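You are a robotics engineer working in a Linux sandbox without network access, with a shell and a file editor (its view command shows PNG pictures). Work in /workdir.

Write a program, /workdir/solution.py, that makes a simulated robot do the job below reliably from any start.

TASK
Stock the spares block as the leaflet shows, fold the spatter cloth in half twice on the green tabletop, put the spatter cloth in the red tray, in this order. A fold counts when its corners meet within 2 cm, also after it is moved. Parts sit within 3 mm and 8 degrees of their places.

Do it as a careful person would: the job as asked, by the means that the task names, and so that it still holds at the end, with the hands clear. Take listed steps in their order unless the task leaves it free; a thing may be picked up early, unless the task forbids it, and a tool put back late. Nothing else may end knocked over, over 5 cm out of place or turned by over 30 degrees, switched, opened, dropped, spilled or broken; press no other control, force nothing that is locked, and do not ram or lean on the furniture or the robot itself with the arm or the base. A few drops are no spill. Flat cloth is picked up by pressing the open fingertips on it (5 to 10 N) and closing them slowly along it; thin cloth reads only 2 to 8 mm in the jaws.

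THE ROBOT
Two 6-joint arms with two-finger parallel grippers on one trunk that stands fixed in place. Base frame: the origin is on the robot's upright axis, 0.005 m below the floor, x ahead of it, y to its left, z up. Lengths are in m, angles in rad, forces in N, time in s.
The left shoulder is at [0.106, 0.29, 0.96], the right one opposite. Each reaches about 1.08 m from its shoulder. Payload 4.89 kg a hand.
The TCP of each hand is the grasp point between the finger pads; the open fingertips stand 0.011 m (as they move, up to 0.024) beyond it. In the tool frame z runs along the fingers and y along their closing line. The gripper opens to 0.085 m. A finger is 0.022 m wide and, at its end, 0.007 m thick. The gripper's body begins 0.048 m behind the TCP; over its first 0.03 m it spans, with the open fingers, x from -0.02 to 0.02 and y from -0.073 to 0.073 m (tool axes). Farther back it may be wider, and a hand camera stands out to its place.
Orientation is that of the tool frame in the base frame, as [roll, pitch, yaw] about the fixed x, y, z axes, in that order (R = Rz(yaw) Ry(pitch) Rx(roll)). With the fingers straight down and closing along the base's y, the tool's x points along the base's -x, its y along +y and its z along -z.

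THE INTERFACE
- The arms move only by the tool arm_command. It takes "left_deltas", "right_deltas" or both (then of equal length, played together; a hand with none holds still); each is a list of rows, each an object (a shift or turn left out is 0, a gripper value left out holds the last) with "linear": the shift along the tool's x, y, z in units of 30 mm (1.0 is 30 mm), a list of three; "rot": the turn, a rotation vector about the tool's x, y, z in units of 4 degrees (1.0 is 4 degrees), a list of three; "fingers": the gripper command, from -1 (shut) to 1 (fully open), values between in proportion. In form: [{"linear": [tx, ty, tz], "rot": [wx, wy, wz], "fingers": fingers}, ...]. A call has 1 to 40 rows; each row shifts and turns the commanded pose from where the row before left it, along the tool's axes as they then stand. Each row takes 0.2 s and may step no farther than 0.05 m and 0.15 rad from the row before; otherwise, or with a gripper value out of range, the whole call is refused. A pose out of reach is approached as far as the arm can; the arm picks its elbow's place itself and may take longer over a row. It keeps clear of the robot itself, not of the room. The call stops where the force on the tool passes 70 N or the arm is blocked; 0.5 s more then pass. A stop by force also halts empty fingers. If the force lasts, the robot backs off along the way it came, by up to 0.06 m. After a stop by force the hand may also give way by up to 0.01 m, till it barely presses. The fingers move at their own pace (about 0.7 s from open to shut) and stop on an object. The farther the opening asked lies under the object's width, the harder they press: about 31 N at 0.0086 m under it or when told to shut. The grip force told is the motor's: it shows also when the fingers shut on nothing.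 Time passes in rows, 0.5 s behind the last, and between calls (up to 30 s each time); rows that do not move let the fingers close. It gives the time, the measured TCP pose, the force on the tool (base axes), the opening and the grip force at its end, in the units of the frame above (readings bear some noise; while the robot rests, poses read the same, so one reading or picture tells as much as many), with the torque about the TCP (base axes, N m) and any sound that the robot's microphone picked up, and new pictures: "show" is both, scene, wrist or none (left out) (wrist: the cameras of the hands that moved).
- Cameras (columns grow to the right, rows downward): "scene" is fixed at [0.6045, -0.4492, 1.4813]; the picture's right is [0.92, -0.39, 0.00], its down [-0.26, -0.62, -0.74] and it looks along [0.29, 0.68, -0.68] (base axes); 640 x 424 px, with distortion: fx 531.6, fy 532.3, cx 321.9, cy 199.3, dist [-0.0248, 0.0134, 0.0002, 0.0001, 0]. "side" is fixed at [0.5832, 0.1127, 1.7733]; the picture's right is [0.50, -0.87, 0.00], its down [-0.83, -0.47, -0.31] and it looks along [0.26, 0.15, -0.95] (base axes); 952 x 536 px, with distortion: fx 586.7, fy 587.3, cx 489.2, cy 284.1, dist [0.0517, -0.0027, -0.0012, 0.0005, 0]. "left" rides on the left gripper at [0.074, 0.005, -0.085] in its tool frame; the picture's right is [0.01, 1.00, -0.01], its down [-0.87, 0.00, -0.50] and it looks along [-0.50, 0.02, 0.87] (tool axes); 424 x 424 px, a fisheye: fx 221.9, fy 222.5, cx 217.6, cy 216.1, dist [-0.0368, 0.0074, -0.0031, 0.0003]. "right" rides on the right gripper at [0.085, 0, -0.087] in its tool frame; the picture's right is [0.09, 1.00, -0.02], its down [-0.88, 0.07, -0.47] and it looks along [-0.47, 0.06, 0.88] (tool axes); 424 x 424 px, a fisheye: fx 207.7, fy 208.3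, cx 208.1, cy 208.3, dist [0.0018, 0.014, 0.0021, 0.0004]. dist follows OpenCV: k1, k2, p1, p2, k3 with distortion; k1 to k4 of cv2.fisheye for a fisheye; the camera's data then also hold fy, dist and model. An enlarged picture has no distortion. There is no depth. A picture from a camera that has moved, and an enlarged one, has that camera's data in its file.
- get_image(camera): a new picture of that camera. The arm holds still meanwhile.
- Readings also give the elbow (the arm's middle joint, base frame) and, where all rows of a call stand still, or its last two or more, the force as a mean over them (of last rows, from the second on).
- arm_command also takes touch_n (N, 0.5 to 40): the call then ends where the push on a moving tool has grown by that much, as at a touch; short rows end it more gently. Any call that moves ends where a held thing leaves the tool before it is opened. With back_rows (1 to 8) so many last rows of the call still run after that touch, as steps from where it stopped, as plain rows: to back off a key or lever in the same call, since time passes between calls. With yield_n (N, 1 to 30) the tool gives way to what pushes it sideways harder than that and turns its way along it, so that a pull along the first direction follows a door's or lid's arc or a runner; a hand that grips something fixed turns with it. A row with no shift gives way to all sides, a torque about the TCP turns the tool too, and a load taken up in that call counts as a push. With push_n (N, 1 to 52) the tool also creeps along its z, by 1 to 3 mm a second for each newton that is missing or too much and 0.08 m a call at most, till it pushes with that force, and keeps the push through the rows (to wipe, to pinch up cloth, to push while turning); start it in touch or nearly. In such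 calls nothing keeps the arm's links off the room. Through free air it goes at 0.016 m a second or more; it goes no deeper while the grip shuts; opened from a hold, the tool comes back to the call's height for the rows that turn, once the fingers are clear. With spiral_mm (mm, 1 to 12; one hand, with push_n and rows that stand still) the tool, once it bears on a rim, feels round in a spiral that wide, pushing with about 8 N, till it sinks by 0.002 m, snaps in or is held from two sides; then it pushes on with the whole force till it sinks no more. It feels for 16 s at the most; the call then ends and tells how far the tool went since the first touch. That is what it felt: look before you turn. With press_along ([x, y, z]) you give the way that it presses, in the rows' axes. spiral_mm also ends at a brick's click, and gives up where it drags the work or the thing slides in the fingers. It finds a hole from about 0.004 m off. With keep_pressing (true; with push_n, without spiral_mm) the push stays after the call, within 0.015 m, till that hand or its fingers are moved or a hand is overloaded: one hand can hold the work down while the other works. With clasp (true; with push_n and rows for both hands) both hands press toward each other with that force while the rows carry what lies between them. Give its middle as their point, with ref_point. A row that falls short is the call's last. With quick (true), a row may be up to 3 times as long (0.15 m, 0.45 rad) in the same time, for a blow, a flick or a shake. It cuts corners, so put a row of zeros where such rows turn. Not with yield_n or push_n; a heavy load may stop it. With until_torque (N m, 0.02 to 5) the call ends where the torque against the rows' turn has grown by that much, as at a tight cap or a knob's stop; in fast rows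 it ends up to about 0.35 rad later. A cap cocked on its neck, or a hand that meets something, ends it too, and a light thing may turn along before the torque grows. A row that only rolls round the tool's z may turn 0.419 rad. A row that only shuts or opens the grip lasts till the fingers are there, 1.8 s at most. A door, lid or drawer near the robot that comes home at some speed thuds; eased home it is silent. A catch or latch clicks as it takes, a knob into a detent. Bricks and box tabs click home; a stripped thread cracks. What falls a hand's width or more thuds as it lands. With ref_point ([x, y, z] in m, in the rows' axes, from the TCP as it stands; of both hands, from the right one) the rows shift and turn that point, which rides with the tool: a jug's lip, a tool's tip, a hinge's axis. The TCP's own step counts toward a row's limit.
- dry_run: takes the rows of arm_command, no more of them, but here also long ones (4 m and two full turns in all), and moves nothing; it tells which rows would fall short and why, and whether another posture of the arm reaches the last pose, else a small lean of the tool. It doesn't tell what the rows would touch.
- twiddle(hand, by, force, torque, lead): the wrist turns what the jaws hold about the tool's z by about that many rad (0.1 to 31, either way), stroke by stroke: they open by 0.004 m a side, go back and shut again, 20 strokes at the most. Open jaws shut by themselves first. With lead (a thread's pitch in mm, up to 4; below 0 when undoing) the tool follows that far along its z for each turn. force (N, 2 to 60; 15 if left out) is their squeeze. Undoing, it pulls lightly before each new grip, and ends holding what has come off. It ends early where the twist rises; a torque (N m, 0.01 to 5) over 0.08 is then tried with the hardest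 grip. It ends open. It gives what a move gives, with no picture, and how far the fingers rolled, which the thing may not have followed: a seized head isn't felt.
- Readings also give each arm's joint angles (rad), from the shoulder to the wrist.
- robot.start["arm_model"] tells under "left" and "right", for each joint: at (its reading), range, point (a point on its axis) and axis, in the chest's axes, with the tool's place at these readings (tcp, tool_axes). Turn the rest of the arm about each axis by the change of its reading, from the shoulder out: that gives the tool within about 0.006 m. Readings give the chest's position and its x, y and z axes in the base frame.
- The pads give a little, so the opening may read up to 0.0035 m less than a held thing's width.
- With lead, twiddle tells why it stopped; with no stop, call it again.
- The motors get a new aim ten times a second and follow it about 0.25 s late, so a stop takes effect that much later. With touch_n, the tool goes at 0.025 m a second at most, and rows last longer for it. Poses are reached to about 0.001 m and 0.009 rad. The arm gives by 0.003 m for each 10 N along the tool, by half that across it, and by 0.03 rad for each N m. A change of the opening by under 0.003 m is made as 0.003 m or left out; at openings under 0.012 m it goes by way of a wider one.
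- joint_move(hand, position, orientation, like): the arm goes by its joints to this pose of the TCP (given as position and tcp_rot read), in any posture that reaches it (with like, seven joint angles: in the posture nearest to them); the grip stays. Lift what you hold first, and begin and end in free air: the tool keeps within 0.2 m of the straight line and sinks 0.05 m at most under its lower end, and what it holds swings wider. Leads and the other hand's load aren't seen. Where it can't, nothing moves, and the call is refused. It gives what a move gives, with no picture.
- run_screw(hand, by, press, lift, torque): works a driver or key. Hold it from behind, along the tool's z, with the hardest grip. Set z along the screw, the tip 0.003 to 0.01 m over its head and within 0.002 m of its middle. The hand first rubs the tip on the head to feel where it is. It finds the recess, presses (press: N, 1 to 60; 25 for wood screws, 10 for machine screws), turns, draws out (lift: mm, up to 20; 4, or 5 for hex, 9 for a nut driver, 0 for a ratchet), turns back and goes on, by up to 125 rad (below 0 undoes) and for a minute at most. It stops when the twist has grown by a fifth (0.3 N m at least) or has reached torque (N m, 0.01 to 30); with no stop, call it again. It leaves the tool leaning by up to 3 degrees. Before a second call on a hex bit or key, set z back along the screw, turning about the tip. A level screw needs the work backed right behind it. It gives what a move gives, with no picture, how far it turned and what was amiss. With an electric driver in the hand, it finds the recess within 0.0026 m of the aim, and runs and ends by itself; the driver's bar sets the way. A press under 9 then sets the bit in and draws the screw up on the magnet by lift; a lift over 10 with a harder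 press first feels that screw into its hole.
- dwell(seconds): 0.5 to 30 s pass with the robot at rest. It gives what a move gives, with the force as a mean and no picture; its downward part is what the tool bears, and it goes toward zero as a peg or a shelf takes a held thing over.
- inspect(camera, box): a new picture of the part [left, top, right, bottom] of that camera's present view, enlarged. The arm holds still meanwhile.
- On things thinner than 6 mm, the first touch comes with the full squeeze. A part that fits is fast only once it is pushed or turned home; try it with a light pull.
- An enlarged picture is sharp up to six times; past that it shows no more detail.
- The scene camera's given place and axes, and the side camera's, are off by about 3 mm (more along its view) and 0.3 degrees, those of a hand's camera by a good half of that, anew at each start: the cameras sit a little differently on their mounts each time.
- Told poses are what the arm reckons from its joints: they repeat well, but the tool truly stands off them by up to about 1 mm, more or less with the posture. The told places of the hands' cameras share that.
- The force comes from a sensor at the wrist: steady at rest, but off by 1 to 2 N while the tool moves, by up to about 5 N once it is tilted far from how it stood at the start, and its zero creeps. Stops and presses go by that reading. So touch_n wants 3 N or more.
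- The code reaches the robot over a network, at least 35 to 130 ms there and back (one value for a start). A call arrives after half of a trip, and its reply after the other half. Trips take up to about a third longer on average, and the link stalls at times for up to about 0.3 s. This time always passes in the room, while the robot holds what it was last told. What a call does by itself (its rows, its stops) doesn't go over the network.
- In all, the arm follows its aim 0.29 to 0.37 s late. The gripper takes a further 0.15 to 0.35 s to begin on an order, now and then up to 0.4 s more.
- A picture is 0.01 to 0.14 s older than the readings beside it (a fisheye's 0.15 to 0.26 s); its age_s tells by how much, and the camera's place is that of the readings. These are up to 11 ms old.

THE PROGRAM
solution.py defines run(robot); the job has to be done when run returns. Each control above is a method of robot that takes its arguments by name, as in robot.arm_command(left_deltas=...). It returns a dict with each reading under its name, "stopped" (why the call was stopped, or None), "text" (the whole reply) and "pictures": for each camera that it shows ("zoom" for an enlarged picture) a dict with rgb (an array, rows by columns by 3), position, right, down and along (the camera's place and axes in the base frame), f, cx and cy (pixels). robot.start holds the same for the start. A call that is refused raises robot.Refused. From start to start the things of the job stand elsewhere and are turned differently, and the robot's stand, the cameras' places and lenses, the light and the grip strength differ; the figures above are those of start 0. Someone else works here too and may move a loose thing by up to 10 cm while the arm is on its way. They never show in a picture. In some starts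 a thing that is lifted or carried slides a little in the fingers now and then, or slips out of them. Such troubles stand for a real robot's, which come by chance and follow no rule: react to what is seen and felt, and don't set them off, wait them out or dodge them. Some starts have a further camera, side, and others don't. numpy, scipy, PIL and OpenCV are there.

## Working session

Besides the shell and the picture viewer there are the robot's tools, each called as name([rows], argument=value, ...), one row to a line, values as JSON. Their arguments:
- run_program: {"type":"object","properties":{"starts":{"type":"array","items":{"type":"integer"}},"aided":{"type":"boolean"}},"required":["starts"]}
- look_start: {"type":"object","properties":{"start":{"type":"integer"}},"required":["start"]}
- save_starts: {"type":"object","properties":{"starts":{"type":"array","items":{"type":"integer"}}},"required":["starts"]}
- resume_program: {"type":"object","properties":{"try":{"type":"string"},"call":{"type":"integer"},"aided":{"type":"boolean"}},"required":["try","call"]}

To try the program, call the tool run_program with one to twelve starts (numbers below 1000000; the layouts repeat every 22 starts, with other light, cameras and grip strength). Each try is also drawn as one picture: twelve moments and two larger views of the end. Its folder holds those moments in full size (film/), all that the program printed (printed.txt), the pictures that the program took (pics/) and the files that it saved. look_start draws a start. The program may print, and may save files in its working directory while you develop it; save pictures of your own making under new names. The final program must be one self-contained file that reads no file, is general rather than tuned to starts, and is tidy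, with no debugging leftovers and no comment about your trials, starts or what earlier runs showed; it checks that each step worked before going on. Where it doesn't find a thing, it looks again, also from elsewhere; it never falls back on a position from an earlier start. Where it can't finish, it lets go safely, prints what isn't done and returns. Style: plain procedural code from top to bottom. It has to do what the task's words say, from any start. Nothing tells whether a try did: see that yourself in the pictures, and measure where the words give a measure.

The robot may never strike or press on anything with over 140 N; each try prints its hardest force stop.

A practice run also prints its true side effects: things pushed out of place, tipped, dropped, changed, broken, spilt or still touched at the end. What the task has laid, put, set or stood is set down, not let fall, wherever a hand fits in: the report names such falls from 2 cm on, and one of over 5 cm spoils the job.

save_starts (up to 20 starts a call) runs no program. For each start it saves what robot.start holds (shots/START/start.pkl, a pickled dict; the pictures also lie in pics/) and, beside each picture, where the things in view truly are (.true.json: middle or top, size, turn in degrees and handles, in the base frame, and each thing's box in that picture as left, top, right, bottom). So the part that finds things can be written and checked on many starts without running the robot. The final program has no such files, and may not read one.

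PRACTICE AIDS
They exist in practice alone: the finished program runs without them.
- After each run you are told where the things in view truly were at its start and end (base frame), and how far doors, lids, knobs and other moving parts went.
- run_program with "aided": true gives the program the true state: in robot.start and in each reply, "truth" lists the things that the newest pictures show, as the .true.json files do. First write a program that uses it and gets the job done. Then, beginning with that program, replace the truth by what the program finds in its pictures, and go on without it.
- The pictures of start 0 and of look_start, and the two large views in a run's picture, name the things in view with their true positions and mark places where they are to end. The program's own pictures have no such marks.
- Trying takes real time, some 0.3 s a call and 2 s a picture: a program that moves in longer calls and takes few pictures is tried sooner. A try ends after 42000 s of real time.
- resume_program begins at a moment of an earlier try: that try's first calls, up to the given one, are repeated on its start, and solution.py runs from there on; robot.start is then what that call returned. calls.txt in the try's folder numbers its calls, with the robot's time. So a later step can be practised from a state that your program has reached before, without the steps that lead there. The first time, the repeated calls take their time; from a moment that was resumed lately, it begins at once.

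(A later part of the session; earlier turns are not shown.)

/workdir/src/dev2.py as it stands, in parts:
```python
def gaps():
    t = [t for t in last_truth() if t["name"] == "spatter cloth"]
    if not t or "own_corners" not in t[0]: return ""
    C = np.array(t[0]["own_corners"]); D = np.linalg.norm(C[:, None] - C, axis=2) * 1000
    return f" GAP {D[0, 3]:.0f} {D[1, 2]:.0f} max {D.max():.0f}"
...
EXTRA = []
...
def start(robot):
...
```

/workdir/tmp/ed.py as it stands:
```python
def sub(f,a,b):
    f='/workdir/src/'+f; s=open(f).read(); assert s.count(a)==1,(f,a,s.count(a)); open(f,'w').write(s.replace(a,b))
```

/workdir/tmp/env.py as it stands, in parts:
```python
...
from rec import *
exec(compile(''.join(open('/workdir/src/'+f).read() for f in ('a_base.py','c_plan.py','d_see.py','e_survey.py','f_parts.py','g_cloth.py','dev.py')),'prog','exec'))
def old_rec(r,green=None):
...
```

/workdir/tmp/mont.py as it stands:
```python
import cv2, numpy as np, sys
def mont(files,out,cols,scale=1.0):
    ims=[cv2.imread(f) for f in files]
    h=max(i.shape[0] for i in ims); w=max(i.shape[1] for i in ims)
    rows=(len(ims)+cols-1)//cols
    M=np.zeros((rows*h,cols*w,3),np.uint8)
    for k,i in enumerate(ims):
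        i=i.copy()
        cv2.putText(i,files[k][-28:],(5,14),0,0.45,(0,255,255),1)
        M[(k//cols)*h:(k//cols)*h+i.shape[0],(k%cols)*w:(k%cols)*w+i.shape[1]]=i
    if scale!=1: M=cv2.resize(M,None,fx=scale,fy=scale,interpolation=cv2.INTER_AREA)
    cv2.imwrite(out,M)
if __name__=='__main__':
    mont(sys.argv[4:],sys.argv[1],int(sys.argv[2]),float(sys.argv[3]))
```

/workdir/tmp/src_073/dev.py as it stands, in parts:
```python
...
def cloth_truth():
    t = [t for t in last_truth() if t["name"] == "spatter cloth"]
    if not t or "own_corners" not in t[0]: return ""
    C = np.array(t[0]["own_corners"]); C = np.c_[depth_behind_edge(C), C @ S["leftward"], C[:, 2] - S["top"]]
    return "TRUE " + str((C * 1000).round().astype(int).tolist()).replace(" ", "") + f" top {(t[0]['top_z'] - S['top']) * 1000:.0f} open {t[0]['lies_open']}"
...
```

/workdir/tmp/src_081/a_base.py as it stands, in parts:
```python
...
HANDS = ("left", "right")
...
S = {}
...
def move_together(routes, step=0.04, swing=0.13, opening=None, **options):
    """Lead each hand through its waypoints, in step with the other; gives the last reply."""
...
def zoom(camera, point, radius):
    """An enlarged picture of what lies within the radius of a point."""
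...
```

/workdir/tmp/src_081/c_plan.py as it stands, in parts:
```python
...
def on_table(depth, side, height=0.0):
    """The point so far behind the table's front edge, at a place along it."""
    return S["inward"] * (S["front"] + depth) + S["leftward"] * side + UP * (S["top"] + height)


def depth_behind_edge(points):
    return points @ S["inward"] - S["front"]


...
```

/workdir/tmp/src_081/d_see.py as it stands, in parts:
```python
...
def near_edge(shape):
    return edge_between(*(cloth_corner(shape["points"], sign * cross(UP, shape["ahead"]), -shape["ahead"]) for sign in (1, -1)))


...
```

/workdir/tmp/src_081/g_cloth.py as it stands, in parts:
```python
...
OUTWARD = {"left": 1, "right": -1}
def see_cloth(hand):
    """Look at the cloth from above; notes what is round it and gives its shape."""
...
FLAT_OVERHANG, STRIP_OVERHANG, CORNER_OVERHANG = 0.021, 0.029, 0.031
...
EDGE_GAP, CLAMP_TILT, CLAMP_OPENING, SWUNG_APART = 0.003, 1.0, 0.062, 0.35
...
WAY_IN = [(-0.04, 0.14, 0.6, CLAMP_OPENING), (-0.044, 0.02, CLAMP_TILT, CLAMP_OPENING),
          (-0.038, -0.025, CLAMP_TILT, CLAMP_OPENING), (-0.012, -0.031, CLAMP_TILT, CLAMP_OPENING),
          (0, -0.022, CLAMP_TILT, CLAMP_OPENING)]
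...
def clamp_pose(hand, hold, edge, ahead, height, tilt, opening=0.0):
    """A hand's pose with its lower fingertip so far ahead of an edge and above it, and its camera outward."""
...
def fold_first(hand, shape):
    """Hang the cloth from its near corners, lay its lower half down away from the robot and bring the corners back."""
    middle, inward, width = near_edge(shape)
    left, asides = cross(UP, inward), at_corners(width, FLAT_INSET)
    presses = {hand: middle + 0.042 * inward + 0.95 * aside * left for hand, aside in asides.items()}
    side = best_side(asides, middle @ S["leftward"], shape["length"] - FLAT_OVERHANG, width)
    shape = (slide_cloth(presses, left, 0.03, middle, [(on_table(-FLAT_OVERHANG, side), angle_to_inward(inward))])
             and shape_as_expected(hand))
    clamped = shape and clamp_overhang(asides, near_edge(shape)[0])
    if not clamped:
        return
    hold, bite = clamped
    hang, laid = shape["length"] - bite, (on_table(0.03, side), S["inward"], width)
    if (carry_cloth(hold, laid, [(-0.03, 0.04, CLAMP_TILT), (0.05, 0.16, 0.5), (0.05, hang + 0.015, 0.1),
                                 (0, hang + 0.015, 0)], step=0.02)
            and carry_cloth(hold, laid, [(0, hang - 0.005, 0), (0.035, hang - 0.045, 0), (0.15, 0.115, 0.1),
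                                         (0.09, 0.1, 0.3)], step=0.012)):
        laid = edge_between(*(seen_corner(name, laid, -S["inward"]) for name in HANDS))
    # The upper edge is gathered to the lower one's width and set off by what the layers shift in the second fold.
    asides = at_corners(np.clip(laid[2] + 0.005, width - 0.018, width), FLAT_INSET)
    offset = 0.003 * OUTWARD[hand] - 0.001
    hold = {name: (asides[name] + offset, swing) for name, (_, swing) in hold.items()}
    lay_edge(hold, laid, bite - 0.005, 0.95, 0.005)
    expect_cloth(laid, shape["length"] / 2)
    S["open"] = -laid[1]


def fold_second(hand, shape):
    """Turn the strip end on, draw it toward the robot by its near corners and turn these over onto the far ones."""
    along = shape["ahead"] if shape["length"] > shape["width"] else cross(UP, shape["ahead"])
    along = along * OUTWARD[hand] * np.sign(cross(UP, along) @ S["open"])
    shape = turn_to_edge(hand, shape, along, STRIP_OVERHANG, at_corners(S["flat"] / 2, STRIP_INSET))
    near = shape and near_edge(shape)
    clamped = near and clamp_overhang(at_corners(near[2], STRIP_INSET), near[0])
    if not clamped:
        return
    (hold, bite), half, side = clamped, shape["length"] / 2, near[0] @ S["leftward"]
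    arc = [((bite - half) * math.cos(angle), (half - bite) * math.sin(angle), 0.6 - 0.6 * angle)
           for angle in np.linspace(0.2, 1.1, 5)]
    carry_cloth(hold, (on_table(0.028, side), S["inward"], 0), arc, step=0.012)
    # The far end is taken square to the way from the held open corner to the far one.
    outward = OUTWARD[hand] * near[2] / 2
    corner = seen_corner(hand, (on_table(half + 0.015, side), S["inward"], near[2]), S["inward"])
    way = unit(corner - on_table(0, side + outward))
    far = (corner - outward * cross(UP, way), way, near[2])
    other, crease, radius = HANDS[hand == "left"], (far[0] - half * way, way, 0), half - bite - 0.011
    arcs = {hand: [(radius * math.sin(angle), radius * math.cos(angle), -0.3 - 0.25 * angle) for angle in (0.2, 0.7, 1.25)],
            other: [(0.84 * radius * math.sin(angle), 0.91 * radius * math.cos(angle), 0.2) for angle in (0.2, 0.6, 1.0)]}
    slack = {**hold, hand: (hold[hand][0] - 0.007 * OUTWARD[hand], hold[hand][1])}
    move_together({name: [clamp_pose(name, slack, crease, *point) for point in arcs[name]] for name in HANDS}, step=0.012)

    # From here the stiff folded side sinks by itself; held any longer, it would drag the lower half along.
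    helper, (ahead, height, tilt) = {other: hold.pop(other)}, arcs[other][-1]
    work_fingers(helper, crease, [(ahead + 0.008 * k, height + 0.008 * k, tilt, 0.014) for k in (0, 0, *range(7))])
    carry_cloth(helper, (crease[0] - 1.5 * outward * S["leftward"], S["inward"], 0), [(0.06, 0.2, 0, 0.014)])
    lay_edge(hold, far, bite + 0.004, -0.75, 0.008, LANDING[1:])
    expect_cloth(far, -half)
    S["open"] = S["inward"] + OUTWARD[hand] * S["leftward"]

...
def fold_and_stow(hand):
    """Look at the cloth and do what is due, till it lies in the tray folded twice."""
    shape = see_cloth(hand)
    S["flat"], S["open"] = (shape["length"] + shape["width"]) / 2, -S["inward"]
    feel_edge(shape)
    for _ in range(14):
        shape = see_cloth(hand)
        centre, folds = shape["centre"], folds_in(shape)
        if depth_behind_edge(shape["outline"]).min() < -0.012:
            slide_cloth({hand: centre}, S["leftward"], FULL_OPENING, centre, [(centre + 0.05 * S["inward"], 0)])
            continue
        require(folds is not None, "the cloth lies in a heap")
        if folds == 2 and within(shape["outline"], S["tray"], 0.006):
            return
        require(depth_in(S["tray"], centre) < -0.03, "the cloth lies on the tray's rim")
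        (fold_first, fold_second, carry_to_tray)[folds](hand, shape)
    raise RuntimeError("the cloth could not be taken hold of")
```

```bash
cd /workdir/tmp && python - <<'E'
from ed import sub
sub('g_cloth.py',"(-0.038, -0.025, CLAMP_TILT, CLAMP_OPENING), (-0.012, -0.031, CLAMP_TILT, CLAMP_OPENING),","(-0.038, -0.028, CLAMP_TILT, CLAMP_OPENING), (-0.002, -0.033, CLAMP_TILT, CLAMP_OPENING),")
sub('g_cloth.py',"""    slack = {**hold, hand: (hold[hand][0] - 0.007 * OUTWARD[hand], hold[hand][1])}
    move_together({name: [clamp_pose(name, slack, crease, *point) for point in arcs[name]] for name in HANDS}, step=0.012)
""","""    slack, hold = ({**hold, hand: (hold[hand][0] - ease * OUTWARD[hand], hold[hand][1])} for ease in (0.007, 0.004))
    move_together({name: [clamp_pose(name, slack, crease, *point) for point in arcs[name]] for name in HANDS}, step=0.012)
""")
E
cd .. && ./mk dev2 xr && sed -n 1,282p src/a_base.py
```

```text
import math

import cv2
import numpy as np
from scipy import ndimage
from scipy.optimize import least_squares
from scipy.spatial.transform import Rotation

UP = np.array([0.0, 0.0, 1.0])
HANDS = ("left", "right")
FULL_OPENING = 0.085
TRUNK_FRONT, TRUNK_TOP = 0.155, 0.8
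USUAL_TABLE_HEIGHT = 0.75

# What the program knows at the moment: the robot, its last readings and what it has seen.
S = {}


# ---------------------------------------------------------------- geometry

def unit(v):
    v = np.asarray(v, float)
    return v / max(np.linalg.norm(v), 1e-12)


def cross(a, b):
    return np.array([a[1] * b[2] - a[2] * b[1], a[2] * b[0] - a[0] * b[2], a[0] * b[1] - a[1] * b[0]])


def heading(angle):
    return np.array([math.cos(angle), math.sin(angle), 0.0])


def bearing(direction):
    return math.atan2(direction[1], direction[0])


def at_height(point, z):
    return np.array([point[0], point[1], z])


def turn(axis, angle):
    return Rotation.from_rotvec(unit(axis) * angle).as_matrix()


def tool_frame(along, closing):
    """Orientation with the fingers along one direction and closing along another."""
    z = unit(along)
    y = unit(closing - z * (closing @ z))
    return np.column_stack([cross(y, z), y, z])


# ---------------------------------------------------------------- the arms

def read_arm(start, hand):
    """Link lengths of an arm, from the model that the robot gives."""
    model = start["arm_model"][hand]
    point, axis = np.array(model["point"]), np.array(model["axis"])
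    side = axis[1]
    flat = point - np.outer(point @ side, side)
    tcp = np.array(model["tcp"])
    return {"shoulder": np.array(start["chest position"]) + point[0],
            "upper": np.linalg.norm(flat[3] - flat[1]),
            "fore": np.linalg.norm(flat[4] - flat[3]),
            "offset": (point[5] - point[0]) @ side,
            "wrist": abs((point[6] - point[5]) @ axis[5]),
            "tool": abs((tcp - point[5]) @ axis[6]),
            "bend": model["range"][4],
            "roll": model["range"][6][1]}


def wrist_axes(hand, p, z):
    """The wrist's middle, the normal of the arm's plane and the axis of the fifth joint."""
    arm = S["arm"][hand]
    middle = p - arm["tool"] * z
    d = middle - arm["shoulder"]
    azimuth = math.atan2(d[1], d[0]) - math.asin(arm["offset"] / max(math.hypot(d[0], d[1]), 0.15))
    side = heading(azimuth + math.pi / 2)
    return middle, side, unit(cross(z, side))


def posture(hand, p, R):
    """How much reach is to spare at a pose, the last joint's angle and the places of the wrist joints."""
    arm = S["arm"][hand]
    middle, side, fifth = wrist_axes(hand, p, R[:, 2])
    second = middle - arm["wrist"] * fifth
    first = second - arm["offset"] * side
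    spare = arm["upper"] + arm["fore"] - np.linalg.norm(first - arm["shoulder"])
    roll = math.atan2(fifth @ R[:, 1], -fifth @ R[:, 0])
    return spare, roll, (middle, second, first)


def rolled(hand, p, z, roll):
    """The orientation with the fingers along z and the last joint at the given angle."""
    fifth = wrist_axes(hand, p, z)[2]
    x = -fifth * math.cos(roll) - cross(z, fifth) * math.sin(roll)
    return np.column_stack([x, cross(z, x), z])


def reaches(hand, p, R, margin=0.012):
    """Whether the arm takes a pose inside its joints' ranges, clear of the trunk and of the wrist's singular posture."""
    arm = S["arm"][hand]
    spare, roll, (middle, second, first) = posture(hand, p, R)
    side = (second - first) / arm["offset"]
    if not margin < spare < 0.6 or abs(roll) > arm["roll"] - 0.08 or abs(side @ R[:, 2]) > 0.85:
        return False
    if min(math.hypot(max(x - TRUNK_FRONT, 0), max(z - TRUNK_TOP, 0)) for x, _, z in (middle, second, first)) < 0.073:
        return False
    span = np.linalg.norm(first - arm["shoulder"])
    bend = (math.acos((first - arm["shoulder"])[2] / span)
            + math.acos((arm["fore"] ** 2 + span ** 2 - arm["upper"] ** 2) / (2 * arm["fore"] * span))
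            + math.atan2(R[:, 2] @ cross(side, UP), -R[2, 2]))
    return arm["bend"][0] + 0.1 < bend < arm["bend"][1] - 0.1


def note(reply):
    """Keep the readings of a reply."""
    for hand in HANDS:
        if hand + "_position" in reply:
            S["pose"][hand] = (np.array(reply[hand + "_position"], float),
                               Rotation.from_euler("xyz", reply[hand + "_tcp_rot"]).as_matrix())
            S["width"][hand] = reply[hand + "_width"]
            S["grip"][hand] = reply[hand + "_gripper_force"]
    return reply


def between(hand, a, b, count):
    """Poses from a to b; the last joint turns the way that stays inside its range."""
    (p0, R0), (p1, R1) = a, b
    r0, r1 = posture(hand, p0, R0)[1], posture(hand, p1, R1)[1]
    poses = []
    for t in np.arange(1, count + 1) / count:
        p = p0 + t * (p1 - p0)
        poses.append((p, rolled(hand, p, unit((1 - t) * R0[:, 2] + t * R1[:, 2]), r0 + t * (r1 - r0))))
    return poses


def angle_between(R0, R1):
    return math.acos(np.clip((np.trace(R0.T @ R1) - 1) / 2, -1, 1))


def rows_needed(hand, a, b, step, swing):
    count = max(1, math.ceil(np.linalg.norm(b[0] - a[0]) / step),
                math.ceil(abs(posture(hand, *a)[1] - posture(hand, *b)[1])))
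    while count < 200:
        poses = [a] + between(hand, a, b, count)
        fastest = max(angle_between(u[1], v[1]) for u, v in zip(poses, poses[1:]))
        if fastest <= swing:
            break
        count = math.ceil(count * fastest / swing)
    return count


def rows_through(pose, poses, openings):
    rows = []
    for (p0, R0), (p1, R1) in zip([pose] + poses, poses):
        rows.append({"linear": (R0.T @ (p1 - p0) / 0.03).tolist(),
                     "rot": (Rotation.from_matrix(R0.T @ R1).as_rotvec() / math.radians(4)).tolist()})
    for row, opening in zip(rows, openings):
        row["fingers"] = float(np.clip(2 * opening / FULL_OPENING - 1, -1, 1))
    return rows


def send(paths, openings=(), **options):
    """One call through the poses of each hand. The robot's aim is tracked, or read where it has strayed."""
    deltas = {hand + "_deltas": rows_through(S["aim"][hand], poses, openings) for hand, poses in paths.items()}
    reply = note(S["robot"].arm_command(**deltas, **options))
    for hand, poses in paths.items():
        (p, R), (q, Q) = poses[-1], S["pose"][hand]
        if reply["stopped"] or np.linalg.norm(p - q) > 0.0015:
            p = q
        S["aim"][hand] = (p, Q if angle_between(R, Q) > 0.015 else R)
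    return reply


def move_together(routes, step=0.04, swing=0.13, opening=None, **options):
    """Lead each hand through its waypoints, in step with the other; gives the last reply."""
    legs = {hand: list(zip([S["aim"][hand]] + route, route)) for hand, route in routes.items()}
    paths = {hand: [] for hand in routes}
    for ends in zip(*legs.values()):
        count = max(rows_needed(hand, a, b, step, swing) for hand, (a, b) in zip(legs, ends))
        for hand, (a, b) in zip(legs, ends):
            paths[hand] += between(hand, a, b, count)
    for first in range(0, max(len(poses) for poses in paths.values()), 40):
        reply = send({hand: poses[first:first + 40] for hand, poses in paths.items()},
                     [] if opening is None else [opening], **options)
        if reply["stopped"]:
            break
    return reply


def move(hand, route, **options):
    return move_together({hand: route}, **options)


def arrived(hand, pose, within=0.004):
    p, R = S["pose"][hand]
    return np.linalg.norm(p - pose[0]) < within and angle_between(R, pose[1]) < 0.06


def go(hand, route, **options):
    """Move through free air; whether the hand got there."""
    return not move(hand, route, **options)["stopped"] and arrived(hand, route[-1], 0.008)


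def set_fingers(hand, opening):
    send({hand: [S["aim"][hand]]}, [opening])
    return S["width"][hand]


def begin(robot):
    S.clear()
    S.update(robot=robot, pose={}, width={}, grip={}, mount={}, green={}, loose=[], seated={}, scale=1.0,
             top=USUAL_TABLE_HEIGHT, block=None, cloth=None, taken=None, setbacks=0,
             arm={hand: read_arm(robot.start, hand) for hand in HANDS})
    note(robot.start)
    S["aim"] = dict(S["pose"])
    S["cameras"] = {name: remounted(picture, name) for name, picture in robot.start["pictures"].items()}


# ---------------------------------------------------------------- the cameras

def camera_axes(picture):
    return np.column_stack([picture["right"], picture["down"], picture["along"]])


def project(picture, points):
    """Pixels of points of the base frame."""
    c = (np.asarray(points, float) - picture["position"]) @ camera_axes(picture)
    depth = np.maximum(c[..., 2], 1e-3)
    x, y = c[..., 0] / depth, c[..., 1] / depth
    k = picture.get("dist")
    if picture.get("model") == "fisheye":
        r = np.maximum(np.hypot(x, y), 1e-9)
        a = np.arctan(r)
        gain = a * (1 + k[0] * a ** 2 + k[1] * a ** 4 + k[2] * a ** 6 + k[3] * a ** 8) / r
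        x, y = x * gain, y * gain
    elif k is not None:
        rr = np.minimum(x * x + y * y, 2.0)
        gain = 1 + k[0] * rr + k[1] * rr ** 2 + k[4] * rr ** 3
        x, y = (x * gain + 2 * k[2] * x * y + k[3] * (rr + 2 * x * x),
                y * gain + k[2] * (rr + 2 * y * y) + 2 * k[3] * x * y)
    return np.stack([picture["f"] * x + picture["cx"], picture.get("fy", picture["f"]) * y + picture["cy"]], -1)


def remounted(picture, camera):
    """A picture with its camera's name, the pose of the hand that bears it, and the correction of its mount."""
    shift, twist = S["mount"].get(camera, (np.zeros(3), np.zeros(3)))
    axes = camera_axes(picture)
    right, down, along = (axes @ Rotation.from_rotvec(twist).as_matrix()).T
    return dict(picture, position=picture["position"] + axes @ shift, right=right, down=down, along=along,
                camera=camera, hands={hand: (S["pose"][hand], S["width"][hand]) for hand in HANDS})


def look(camera):
    return remounted(S["robot"].get_image(camera=camera)["pictures"][camera], camera)


def present_view(camera):
    """The data of a camera as it stands now."""
    if camera not in S["cameras"]:
        S["cameras"][camera] = look(camera)
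    picture = S["cameras"][camera]
    if camera not in HANDS:
        return picture
    (p0, R0), (p, R) = picture["hands"][camera][0], S["pose"][camera]
    return dict(picture, position=p + R @ R0.T @ (picture["position"] - p0),
                **{key: R @ R0.T @ picture[key] for key in ("right", "down", "along")})


def zoom(camera, point, radius):
    """An enlarged picture of what lies within the radius of a point."""
    view = present_view(camera)
    ray = unit(point - view["position"])
    a = unit(cross(ray, view["down"]))
    b = cross(ray, a)
    pixels = project(view, [point + radius * d for d in (a, -a, b, -b)])
    height, width = view["rgb"].shape[:2]
    low = np.clip(pixels.min(0), 0, [width - 20, height - 20])
    high = np.clip(pixels.max(0), low + 20, [width, height])
    box = [int(round(v)) for v in (*low, *high)]
    return remounted(S["robot"].inspect(camera=camera, box=box)["pictures"]["zoom"], camera)
```

resume_program(try="081_start218", call=235, aided=true)

```text
start 218: the program ran to its end; ended at 565 s after 30 calls; force stops 0; side effects: none; picture: runs/088_start218/film.png
truly, at the start (base frame, m): spares block middle [0.898, -0.146, 0.767], turned -116.0 degrees; gas nozzle middle [0.838, -0.044, 0.769], turned -120.0 degrees; contact tip middle [0.76, -0.191, 0.75], turned 43.0 degrees; gas nozzle middle [0.816, -0.138, 0.769], turned -116.0 degrees; contact tip middle [0.744, -0.296, 0.75], turned 49.0 degrees; gas nozzle middle [0.736, -0.144, 0.769], turned 33.0 degrees; contact tip middle [0.82, -0.242, 0.75], turned 49.0 degrees; gas nozzle middle [0.999, -0.095, 0.769], turned 75.0 degrees; contact tip middle [0.743, -0.239, 0.75], turned 36.0 degrees; spatter cloth middle [0.676, -0.446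, 0.746], its own corners [[0.66, -0.245, 0.746], [0.473, -0.451, 0.747], [0.701, -0.636, 0.746], [0.863, -0.451, 0.746]], 96% lying open; green tabletop top [0.538, -0.833, 0.745], turned -132.0 degrees; red tray top [1.004, -0.313, 0.749], turned -156.0 degrees; water bottle middle [0.847, 0.201, 0.881], turned 61.0 degrees; blue work t-shirt middle [0.382, -0.733, 0.767], its own corners (two of the hem, then the upper outer ends) [[0.57, -0.636, 0.746], [0.419, -0.688, 0.746], [0.445, -0.835, 0.757], [0.523, -0.69, 0.761]], the middle of its top edge [0.284, -0.862, 0.786], 23% lying open
truly, at the end (base frame, m): spares block middle [0.898, -0.146, 0.767], turned -116.0 degrees; gas nozzle middle [0.907, -0.172, 0.791], turned -76.0 degrees; contact tip middle [0.889, -0.121, 0.777], turned 90.0 degrees; gas nozzle middle [0.924, -0.137, 0.791], turned -172.0 degrees; contact tip middle [0.855, -0.19, 0.777], turned 105.0 degrees; gas nozzle middle [0.889, -0.207, 0.791], turned 66.0 degrees; contact tip middle [0.906, -0.086, 0.777], turned 46.0 degrees; gas nozzle middle [0.941, -0.103, 0.791], turned 121.0 degrees; contact tip middle [0.871, -0.155, 0.777], turned 90.0 degrees; spatter cloth middle [0.657, -0.363, 0.746], its own corners [[0.803, -0.323, 0.748], [0.533, -0.271, 0.745], [0.534, -0.28, 0.744], [0.8, -0.33, 0.746]], 50% lying open; green tabletop top [0.538, -0.833, 0.745], turned -132.0 degrees; red tray top [1.004, -0.313, 0.749], turned -156.0 degrees; red tray middle [1.004, -0.313, 0.763], turned -156.0 degrees
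TRUE [[-20,101,-15],[244,93,3],[241,102,1],[-21,112,-22]] top 10 open 0.49
before TRUE [[-20,101,-9],[244,93,3],[241,102,1],[-19,112,-12]] top 10  GAP 12 9 max 264
12 TRUE [[-23,100,8],[244,93,3],[241,102,1],[-21,112,4]] top 1  GAP 13 9 max 267
9 TRUE [[-24,101,19],[231,91,3],[229,101,1],[-22,112,15]] top 19  GAP 12 10 max 256
before TRUE [[-24,101,19],[231,91,3],[229,101,1],[-22,112,15]] top 19  GAP 12 10 max 256
folded TRUE [[-20,101,-35],[230,92,3],[229,101,1],[-16,112,-35]] top 9 open 0.46  GAP 12 9 max 253
end TRUE [[206,297,3],[-30,155,0],[-23,149,-1],[208,290,1]] top 9 open 0.5  GAP 8 9 max 275
```

```bash
cd /workdir && cut -c1-260 runs/088_start218/log.txt; cat tmp/tx.py; python tmp/tx.py runs/088_start218 5 16 | cut -c1-260
```

```text
5 0 see_cloth (right) -> [112, 164]@-1.9 268x149 f0.98 TRUE [[-20,101,-15],[244,93,3],[241,102,1],[-21,112,-22]] top 10 open 0.49 GAP 13 9 max 266
16 clamp [-20, 168] -> None TRUE [[-16,101,-36],[230,92,3],[229,101,1],[-14,112,-36]] top 9 open 0.46 GAP 11 9 max 250 w 20.1 19.7 g 0 0
18 538 see_cloth (right) -> [108, 164]@-1.5 249x147 f0.98 TRUE [[-20,101,-35],[230,92,3],[229,101,1],[-16,112,-35]] top 9 open 0.46 GAP 12 9 max 253
29 564 see_cloth (right) -> [123, 165]@32.2 277x155 f0.96 TRUE [[206,297,3],[-30,155,0],[-23,149,-1],[208,290,1]] top 9 open 0.5 GAP 8 9 max 275
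29 564 shape_as_expected (right) -> None 
30 564 see_cloth (right) -> [122, 165]@32.0 277x154 f0.96 TRUE [[206,297,3],[-30,155,0],[-23,149,-1],[208,290,1]] top 9 open 0.5 GAP 8 9 max 275
import sys,re,numpy as np
t=open(sys.argv[1]+'/texts.txt').read().split('\n# ')
for b in t:
    b=b.lstrip('# '); n=int(b.split()[0])
    if int(sys.argv[2])<=n<=int(sys.argv[3]) and 'left_position' in b:
        print(n,re.findall(r"'(\w+)'",b.split('\n')[0].split(']')[0])[1:4], re.search(r'time_s: (.*)',b).group(1))
        for h in sys.argv[4:] or ('left','right'):
            g=lambda k:np.array(eval(re.search(h+'_'+k+r': (.*)',b).group(1)))
            print('  ',h[0],g('position').round(3).tolist(),'F',g('ft_force').round().astype(int).tolist(),'M',g('moment').round(2).tolist(),'w',g('width'),'q',g('joint angles').round(2).tolist())
        for l in b.split('\n')[1:]:
            if not re.match('left|right|chest|time_s|stops so',l) and l: print('     ',l[:300])
6 ['move_together', 'go_high', 'clamp_overhang'] 517.2
   l [0.571, -0.226, 0.918] F [0, 0, 0] M [-0.01, 0.01, -0.01] w 0.0221 q [0.64, 0.69, 0.0, 1.49, 2.73, 1.23, -1.85]
   r [0.509, -0.296, 0.917] F [0, 1, -1] M [-0.21, -0.05, -0.12] w 0.0853 q [0.08, 0.06, 0.0, 2.51, 3.18, 1.75, -1.1]
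7 ['move_together', 'carry_cloth', 'carry_cloth'] 519.5
   l [0.589, -0.242, 0.748] F [-1, 0, 1] M [0.02, 0.04, 0.04] w 0.0619 q [0.63, 1.13, 0.0, 1.5, 3.58, 1.19, -1.83]
   r [0.527, -0.312, 0.747] F [-1, 2, -2] M [-0.36, -0.3, -0.23] w 0.0619 q [0.17, 1.06, 0.0, 2.41, 4.39, 2.03, -1.25]
8 ['move_together', 'carry_cloth', 'carry_cloth'] 521.0
   l [0.591, -0.243, 0.759] F [0, 0, 1] M [-0.03, 0.04, -0.02] w 0.0619 q [0.63, 1.12, 0.0, 1.5, 3.57, 1.19, -1.83]
   r [0.528, -0.313, 0.758] F [0, 2, -3] M [-0.38, -0.38, -0.25] w 0.0619 q [0.17, 1.02, 0.0, 2.42, 4.36, 2.03, -1.25]
10 ['work_fingers', 'work_fingers', 'work_fingers'] 524.8
   l [0.583, -0.228, 0.758] F [0, -1, 2] M [-0.01, 0.04, 0.02] w 0.016 q [0.62, 1.1, 0.0, 1.56, 3.61, 1.18, -1.83]
   r [0.513, -0.307, 0.756] F [0, 2, -2] M [-0.3, -0.24, -0.22] w 0.016 q [0.2, 1.03, 0.0, 2.45, 4.4, 2.05, -1.24]
12 ['work_fingers', 'work_fingers', 'work_fingers'] 527.4
   l [0.58, -0.224, 0.76] F [-1, -1, 0] M [0.0, 0.01, 0.03] w 0.0139 q [0.61, 1.09, 0.0, 1.58, 3.62, 1.18, -1.84]
   r [0.509, -0.305, 0.762] F [1, 3, 2] M [-0.39, -0.44, -0.21] w 0.0027 q [0.21, 1.02, 0.0, 2.46, 4.4, 2.06, -1.23]
15 ['work_fingers', 'work_fingers', 'work_fingers'] 529.1
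   l [0.584, -0.229, 0.758] F [-1, 0, 1] M [0.03, 0.01, 0.08] w 0.0201 q [0.62, 1.1, 0.0, 1.56, 3.61, 1.18, -1.83]
   r [0.512, -0.308, 0.756] F [-1, 2, -2] M [-0.35, -0.27, -0.25] w 0.0197 q [0.19, 1.04, 0.0, 2.45, 4.4, 2.05, -1.24]
16 ['move_together', 'carry_cloth', 'carry_cloth'] 530.6
   l [0.558, -0.213, 0.801] F [0, 0, 1] M [0.05, 0.04, 0.01] w 0.0201 q [0.62, 0.98, 0.0, 1.68, 3.62, 1.18, -1.83]
   r [0.495, -0.284, 0.801] F [0, 2, -4] M [-0.39, -0.4, -0.23] w 0.0197 q [0.29, 0.86, 0.0, 2.51, 4.26, 2.12, -1.17]
```

```bash
cd /workdir && awk '/^# 12 /,/^# 13 /' runs/088_start218/texts.txt | grep -i "grip\|width"; for d in runs/06[8-9]_* runs/07[0-1]_* runs/087*; do [ -f $d/log.txt ] && echo -n "${d: -3} $(grep " clamp " $d/log.txt | sed 's/.* w //' | sed -n 2p); "; done; echo; grep " clamp " runs/087*/log.txt | sed 's/.* w //'; ls runs/088_start218/pics runs/088_start218/film | head -40
```

```text
left_width: 0.0139
left_gripper_force: 25.3
right_width: 0.0027
right_gripper_force: 30.9
135 3.2 2.8 g 21 21; 136 2.7 2.7 g 22 21; 138 2.9 2.9 g 37 38; 154 2.5 2.8 g 26 25; 133 2.8 2.8 g 38 38; 134 2.5 2.8 g 44 44; 137 3.2 2.5 g 10 40; 139 3.0 3.0 g 24 24; 140 2.9 2.9 g 26 26; 143 2.7 2.7 g 28 28; 144 2.9 2.9 g 39 39; 145 2.9 2.4 g 33 32; 147 2.8 2.8 g 33 33; 148 2.4 2.7 g 34 35; 137 3.2 2.5 g 19 40; 141 2.3 3.1 g 41 18; 142 2.6 2.6 g 44 44; 144 2.9 2.9 g 39 39; 149 2.8 4.8 g 26 6; 150 3.2 3.2 g 21 20; 151 2.7 2.7 g 23 21; 152 2.4 2.9 g 27 27; 137 3.2 2.9 g 11 40; 141 2.3 2.9 g 42 42; 142 2.6 2.6 g 44 44; 149 2.8 2.8 g 27 27; 218 13.9 4.8 g 0 31; 
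2.7 3.7 g 31 7
13.9 4.8 g 0 31
runs/088_start218/film:
00_511s.png
01_511s.png
02_511s.png
03_511s.png
04_511s.png
05_511s.png
06_538s.png
07_538s.png
08_538s.png
09_538s.png
10_565s.png
11_565s.png

runs/088_start218/pics:
277_right.json
277_right.png
278_scene.json
278_scene.png
279_left.json
279_left.png
280_right.json
280_right.png
281_right.json
281_right.png
282_right.json
282_right.png
286_zoom.json
286_zoom.png
288_zoom.json
288_zoom.png
290_zoom.json
290_zoom.png
291_zoom.json
291_zoom.png
296_right.json
296_right.png
299_right.json
299_right.png
307_right.json
```

```bash
cd /workdir && python tmp/mont.py tmp/m.png 3 0.8 runs/088_start218/pics/282_right.png runs/088_start218/pics/28[68]_zoom.png runs/088_start218/pics/290_zoom.png runs/088_start218/pics/299_right.png runs/088_start218/film/02_511s.png
```

```text
(no output)
```

View /workdir/tmp/m.png

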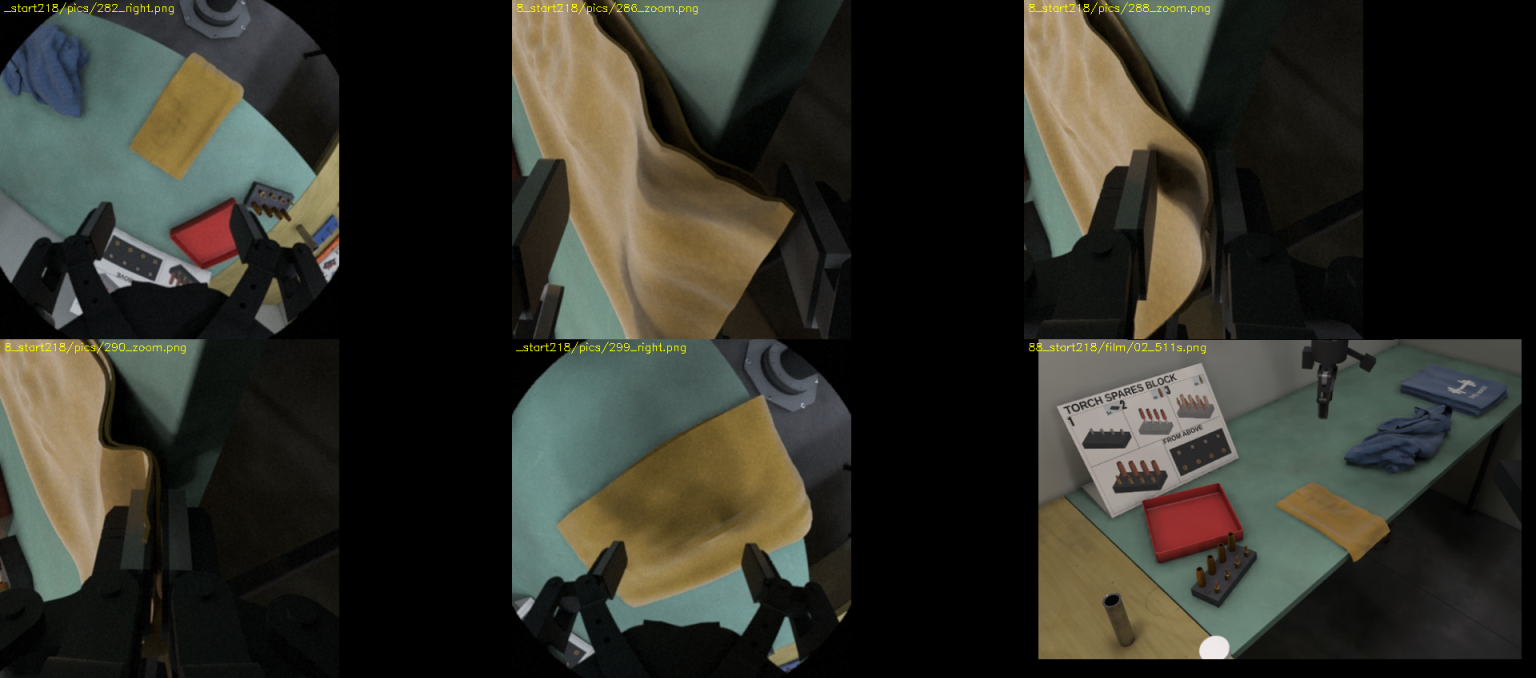

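```bash
cd /workdir && cat > src/xr.py <<'E'
EXTRA.append({"name": "green tabletop", "top": [0.538, -0.833, 0.745], "yaw": -132.0})
def run(robot):
    hand = start(robot)
    S["flat"], S["open"] = 0.285, -S["leftward"]
    global turn_to_edge, work_fingers
    tte, wf = turn_to_edge, work_fingers
    def close(tag):
        p, R = S["pose"]["left"]
        zoom("left", p + 0.02 * R[:, 2] + 0.01 * R[:, 0], 0.045); print(tag, cloth_truth()[:-10], gaps(), round(S["width"]["left"] * 1000, 1))
    def work_fingers(hold, edge, path):
        if len(hold) < 2: return wf(hold, edge, path)
        if len(path) == 12: close("before")
        wf(hold, edge, path)
        if len(path) != 4: close(len(path))
    shape = see_cloth(hand)
    turn_to_edge = lambda *a: shape
    fold_second(hand, shape)
    shape = see_cloth(hand); print("folded", cloth_truth(), gaps())
E
./mk dev2 xr
```

```text
(no output)
```

resume_program(try="081_start218", call=235, aided=true)

```text
start 218: the program ran to its end; ended at 556 s after 23 calls; force stops 0; side effects: none; picture: runs/089_start218/film.png
truly, at the start (base frame, m): spares block middle [0.898, -0.146, 0.767], turned -116.0 degrees; gas nozzle middle [0.838, -0.044, 0.769], turned -120.0 degrees; contact tip middle [0.76, -0.191, 0.75], turned 43.0 degrees; gas nozzle middle [0.816, -0.138, 0.769], turned -116.0 degrees; contact tip middle [0.744, -0.296, 0.75], turned 49.0 degrees; gas nozzle middle [0.736, -0.144, 0.769], turned 33.0 degrees; contact tip middle [0.82, -0.242, 0.75], turned 49.0 degrees; gas nozzle middle [0.999, -0.095, 0.769], turned 75.0 degrees; contact tip middle [0.743, -0.239, 0.75], turned 36.0 degrees; spatter cloth middle [0.676, -0.446, 0.746], its own corners [[0.66, -0.245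, 0.746], [0.473, -0.451, 0.747], [0.701, -0.636, 0.746], [0.863, -0.451, 0.746]], 96% lying open; green tabletop top [0.538, -0.833, 0.745], turned -132.0 degrees; red tray top [1.004, -0.313, 0.749], turned -156.0 degrees; water bottle middle [0.847, 0.201, 0.881], turned 61.0 degrees; blue work t-shirt middle [0.382, -0.733, 0.767], its own corners (two of the hem, then the upper outer ends) [[0.57, -0.636, 0.746], [0.419, -0.688, 0.746], [0.445, -0.835, 0.757], [0.523, -0.69, 0.761]], the middle of its top edge [0.284, -0.862, 0.786], 23% lying open
truly, at the end (base frame, m): spares block middle [0.898, -0.146, 0.767], turned -116.0 degrees; gas nozzle middle [0.907, -0.172, 0.791], turned -76.0 degrees; contact tip middle [0.889, -0.121, 0.777], turned 90.0 degrees; gas nozzle middle [0.924, -0.137, 0.791], turned -172.0 degrees; contact tip middle [0.855, -0.19, 0.777], turned 105.0 degrees; gas nozzle middle [0.889, -0.207, 0.791], turned 66.0 degrees; contact tip middle [0.906, -0.086, 0.777], turned 46.0 degrees; gas nozzle middle [0.941, -0.103, 0.791], turned 121.0 degrees; contact tip middle [0.871, -0.155, 0.777], turned 90.0 degrees; spatter cloth middle [0.64, -0.34, 0.75], its own corners [[0.643, -0.432, 0.761], [0.634, -0.429, 0.748], [0.639, -0.421, 0.746], [0.648, -0.422, 0.763]], 25% lying open; green tabletop top [0.538, -0.833, 0.745], turned -132.0 degrees; red tray top [1.004, -0.313, 0.749], turned -156.0 degrees; red tray middle [1.004, -0.313, 0.763], turned -156.0 degrees
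before TRUE [[-20,101,-9],[244,93,3],[241,102,1],[-19,111,-12]] top 10  GAP 11 9 max 264 61.9
12 TRUE [[-23,100,8],[244,93,3],[241,102,1],[-20,112,3]] top 1  GAP 13 9 max 267 16.3
9 TRUE [[-23,102,19],[238,98,3],[236,107,1],[-21,112,14]] top 19  GAP 11 9 max 262 11.9
folded TRUE [[160,109,16],[151,105,3],[149,115,1],[157,120,18]] top 20 open 0.25  GAP 11 10 max 22
```

```bash
cd /workdir && python tmp/mont.py tmp/m.png 3 1.0 runs/089_start218/pics/*_zoom.png; grep " clamp " runs/089*/log.txt | sed 's/.* w //'; python tmp/tx.py runs/089_start218 12 18 left | cut -c1-120
```

```text
11.9 2.7 g 30 31
12 ['work_fingers', 'work_fingers', 'work_fingers'] 529.0
   l [0.582, -0.223, 0.761] F [-1, -1, 1] M [0.05, 0.02, 0.03] w 0.0119 q [0.61, 1.09, 0.0, 1.58, 3.62, 1.18, -1.84]
14 ['move_together', 'carry_cloth', 'carry_cloth'] 534.4
   l [0.583, -0.224, 0.876] F [-2, -2, 0] M [0.04, -0.1, -0.01] w 0.0105 q [0.64, 0.96, 0.0, 0.82, 1.67, 1.28, -1.86]
16 ['move_together', 'fold_second'] 538.9
   l [0.671, -0.298, 0.821] F [-2, -7, -2] M [-0.01, -0.14, 0.12] w 0.0037 q [0.65, 1.18, 0.0, 0.63, 2.03, 1.27, -1.79]
17 ['work_fingers', 'work_fingers', 'work_fingers'] 541.5
   l [0.709, -0.325, 0.872] F [0, -1, 0] M [0.02, -0.03, 0.02] w 0.0136 q [0.64, 1.18, 0.0, 0.63, 2.27, 1.26, -1.79]
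18 ['move_together', 'carry_cloth', 'carry_cloth'] 543.0
   l [0.734, -0.214, 0.969] F [0, -1, 0] M [0.11, -0.02, -0.01] w 0.0136 q [0.52, 1.02, 0.0, 0.57, 1.8, 1.22, -1.98]
```

View /workdir/tmp/m.png

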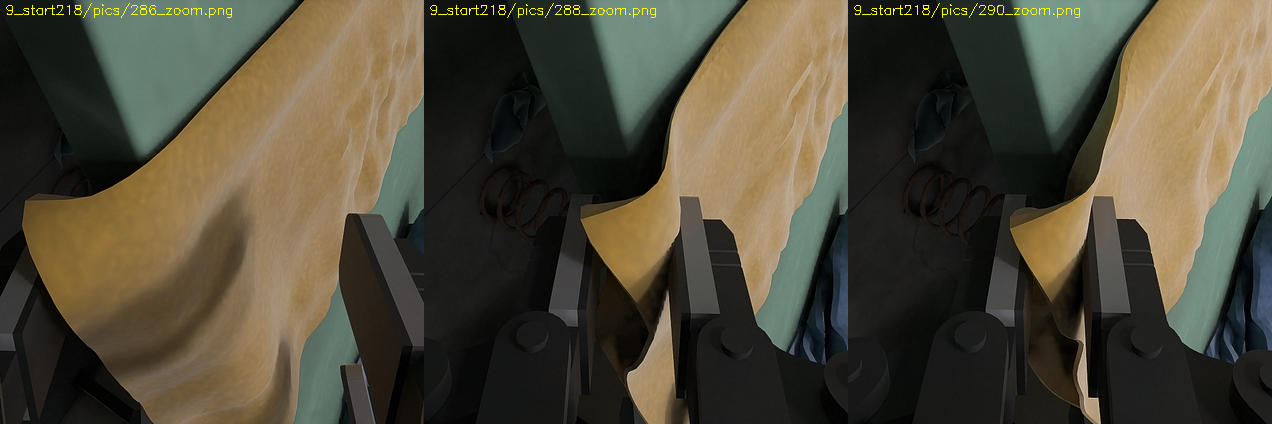

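```bash
cd /workdir && cat > tmp/v8.py <<'E'
import re,sys,numpy as np
for d in sys.argv[1:]:
    T=open(d+'/log.txt').read(); L=T.splitlines()
    cl=[i for i,l in enumerate(L) if ' clamp ' in l and 'None' not in l]
    if len(cl)<2: continue
    see=lambda i:[l for l in L[:i] if 'see_cloth' in l][-2:]
    g=lambda l:[float(x) for x in re.search(r'-> \[(-?\d+), (-?\d+)\]@(\S+) (\d+)x(\d+)',l).groups()]
    C=lambda l:np.array(eval(re.search(r'TRUE (\[\[.*\]\]) top',l).group(1)))
    a,b=see(cl[0]); c,e=see(cl[1]); near=lambda i:-int(re.search(r'clamp \[(-?\d+)',L[i]).group(1))
    sc=[np.array(eval(re.search(r'(\[-?\d+, -?\d+\])',l).group(1))) for l in L[cl[0]:cl[1]] if 'seen_corner' in l]
    r='see_cloth (right)' in T; k=[0,3] if r else [1,2]
    print('lr'[r],f"L{int(d[-3:])%22:02d}",d[-3:],'flat z',C(b)[:2,2].tolist(),'seen',near(cl[0]),'len',int(g(a)[3]),int(g(b)[3]-g(a)[3]),'lower-width',round(np.linalg.norm(sc[0]-sc[1])-g(a)[4]),'| strip h',re.search(r'top (\d+)',c).group(1),'len',int(max(g(c)[3:])),int(g(e)[3]-max(g(c)[3:])),'seen',near(cl[1]),'z',C(e)[k,2].min())
E
python tmp/v8.py $(for d in runs/06[8-9]_* runs/07[0-1]_*; do [ -f $d/log.txt ] && echo $d; done) | sort
```

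```text
l L00 154 flat z [-4, -3] seen 21 len 308 1 lower-width -20 | strip h 14 len 292 -5 seen 23 z 2
l L03 135 flat z [-6, -4] seen 21 len 313 -5 lower-width -28 | strip h 9 len 297 -14 seen 22 z 1
l L04 136 flat z [-9, -6] seen 17 len 302 0 lower-width -16 | strip h 9 len 279 4 seen 18 z -1
l L06 138 flat z [-1, -1] seen 20 len 304 2 lower-width -24 | strip h 17 len 282 3 seen 24 z 3
l L07 139 flat z [-6, -5] seen 22 len 307 -3 lower-width -19 | strip h 14 len 284 1 seen 23 z 2
l L08 140 flat z [-6, -4] seen 16 len 306 -6 lower-width -18 | strip h 14 len 278 3 seen 21 z 0
l L11 143 flat z [-4, -3] seen 19 len 309 -3 lower-width -18 | strip h 15 len 282 2 seen 22 z 2
l L13 145 flat z [-7, -4] seen 21 len 306 -2 lower-width -19 | strip h 10 len 284 -3 seen 19 z 2
l L16 148 flat z [-4, -4] seen 21 len 308 -3 lower-width -16 | strip h 12 len 284 0 seen 22 z 4
l L17 149 flat z [0, 0] seen 20 len 305 -1 lower-width -21 | strip h 17 len 284 2 seen 22 z 4
l L17 149 flat z [1, -2] seen 22 len 304 0 lower-width -21 | strip h 18 len 285 0 seen 22 z 4
l L18 150 flat z [-3, -2] seen 21 len 320 -11 lower-width -27 | strip h 13 len 284 4 seen 23 z 2
l L19 151 flat z [-4, -4] seen 18 len 309 -2 lower-width -18 | strip h 15 len 286 0 seen 21 z 1
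r L01 133 flat z [-6, -5] seen 21 len 303 1 lower-width -16 | strip h 10 len 278 1 seen 25 z -7
r L02 134 flat z [-10, -8] seen 15 len 304 -3 lower-width -19 | strip h 8 len 280 -3 seen 22 z -10
r L05 137 flat z [-1, -2] seen 21 len 304 1 lower-width -17 | strip h 15 len 282 1 seen 27 z 0
r L05 137 flat z [-2, -2] seen 21 len 304 1 lower-width -15 | strip h 16 len 286 -3 seen 25 z 0
r L05 137 flat z [-2, -2] seen 22 len 303 2 lower-width -16 | strip h 16 len 286 9 seen 25 z 0
r L09 141 flat z [-8, -6] seen 16 len 305 -5 lower-width -21 | strip h 9 len 279 -3 seen 20 z -12
r L09 141 flat z [-8, -7] seen 17 len 303 -2 lower-width -21 | strip h 9 len 278 -4 seen 22 z -16
r L10 142 flat z [-2, -2] seen 20 len 303 3 lower-width -22 | strip h 16 len 285 -2 seen 24 z 0
r L10 142 flat z [-2, -2] seen 21 len 302 4 lower-width -26 | strip h 16 len 286 -2 seen 23 z 1
r L12 144 flat z [-1, -1] seen 20 len 305 3 lower-width -24 | strip h 14 len 283 1 seen 21 z 1
r L12 144 flat z [-2, -1] seen 21 len 303 5 lower-width -23 | strip h 13 len 280 2 seen 26 z -4
r L15 147 flat z [3, -2] seen 21 len 302 3 lower-width -25 | strip h 15 len 283 2 seen 28 z -3
r L20 152 flat z [-9, -8] seen 15 len 303 -3 lower-width -18 | strip h 9 len 275 -1 seen 21 z -16
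```

```bash
cd /workdir/tmp && python - <<'E'
from ed import sub
sub('g_cloth.py',"""    hold, bite = clamped
    hang, laid = shape["length"] - bite, (on_table(0.03, side), S["inward"], width)
""","""    # A limp cloth droops over the table's edge; it is given that much less overhang for the second fold.
    S["droop"] = np.clip(FLAT_OVERHANG + depth_behind_edge(near_edge(shape)[0]), 0, 0.005)
    hold, bite = clamped
    hang, laid = shape["length"] - bite, (on_table(0.03, side), S["inward"], width)
""")
sub('g_cloth.py',"along, STRIP_OVERHANG, at_corners","along, STRIP_OVERHANG - S[\"droop\"], at_corners")
sub('g_cloth.py',"""S["flat"], S["open"] = (shape["length"] + shape["width"]) / 2, -S["inward"]""","""S["flat"], S["open"], S["droop"] = (shape["length"] + shape["width"]) / 2, -S["inward"], 0""")
E
cd .. && ./mk dev2 xf
```

```text
(no output)
```

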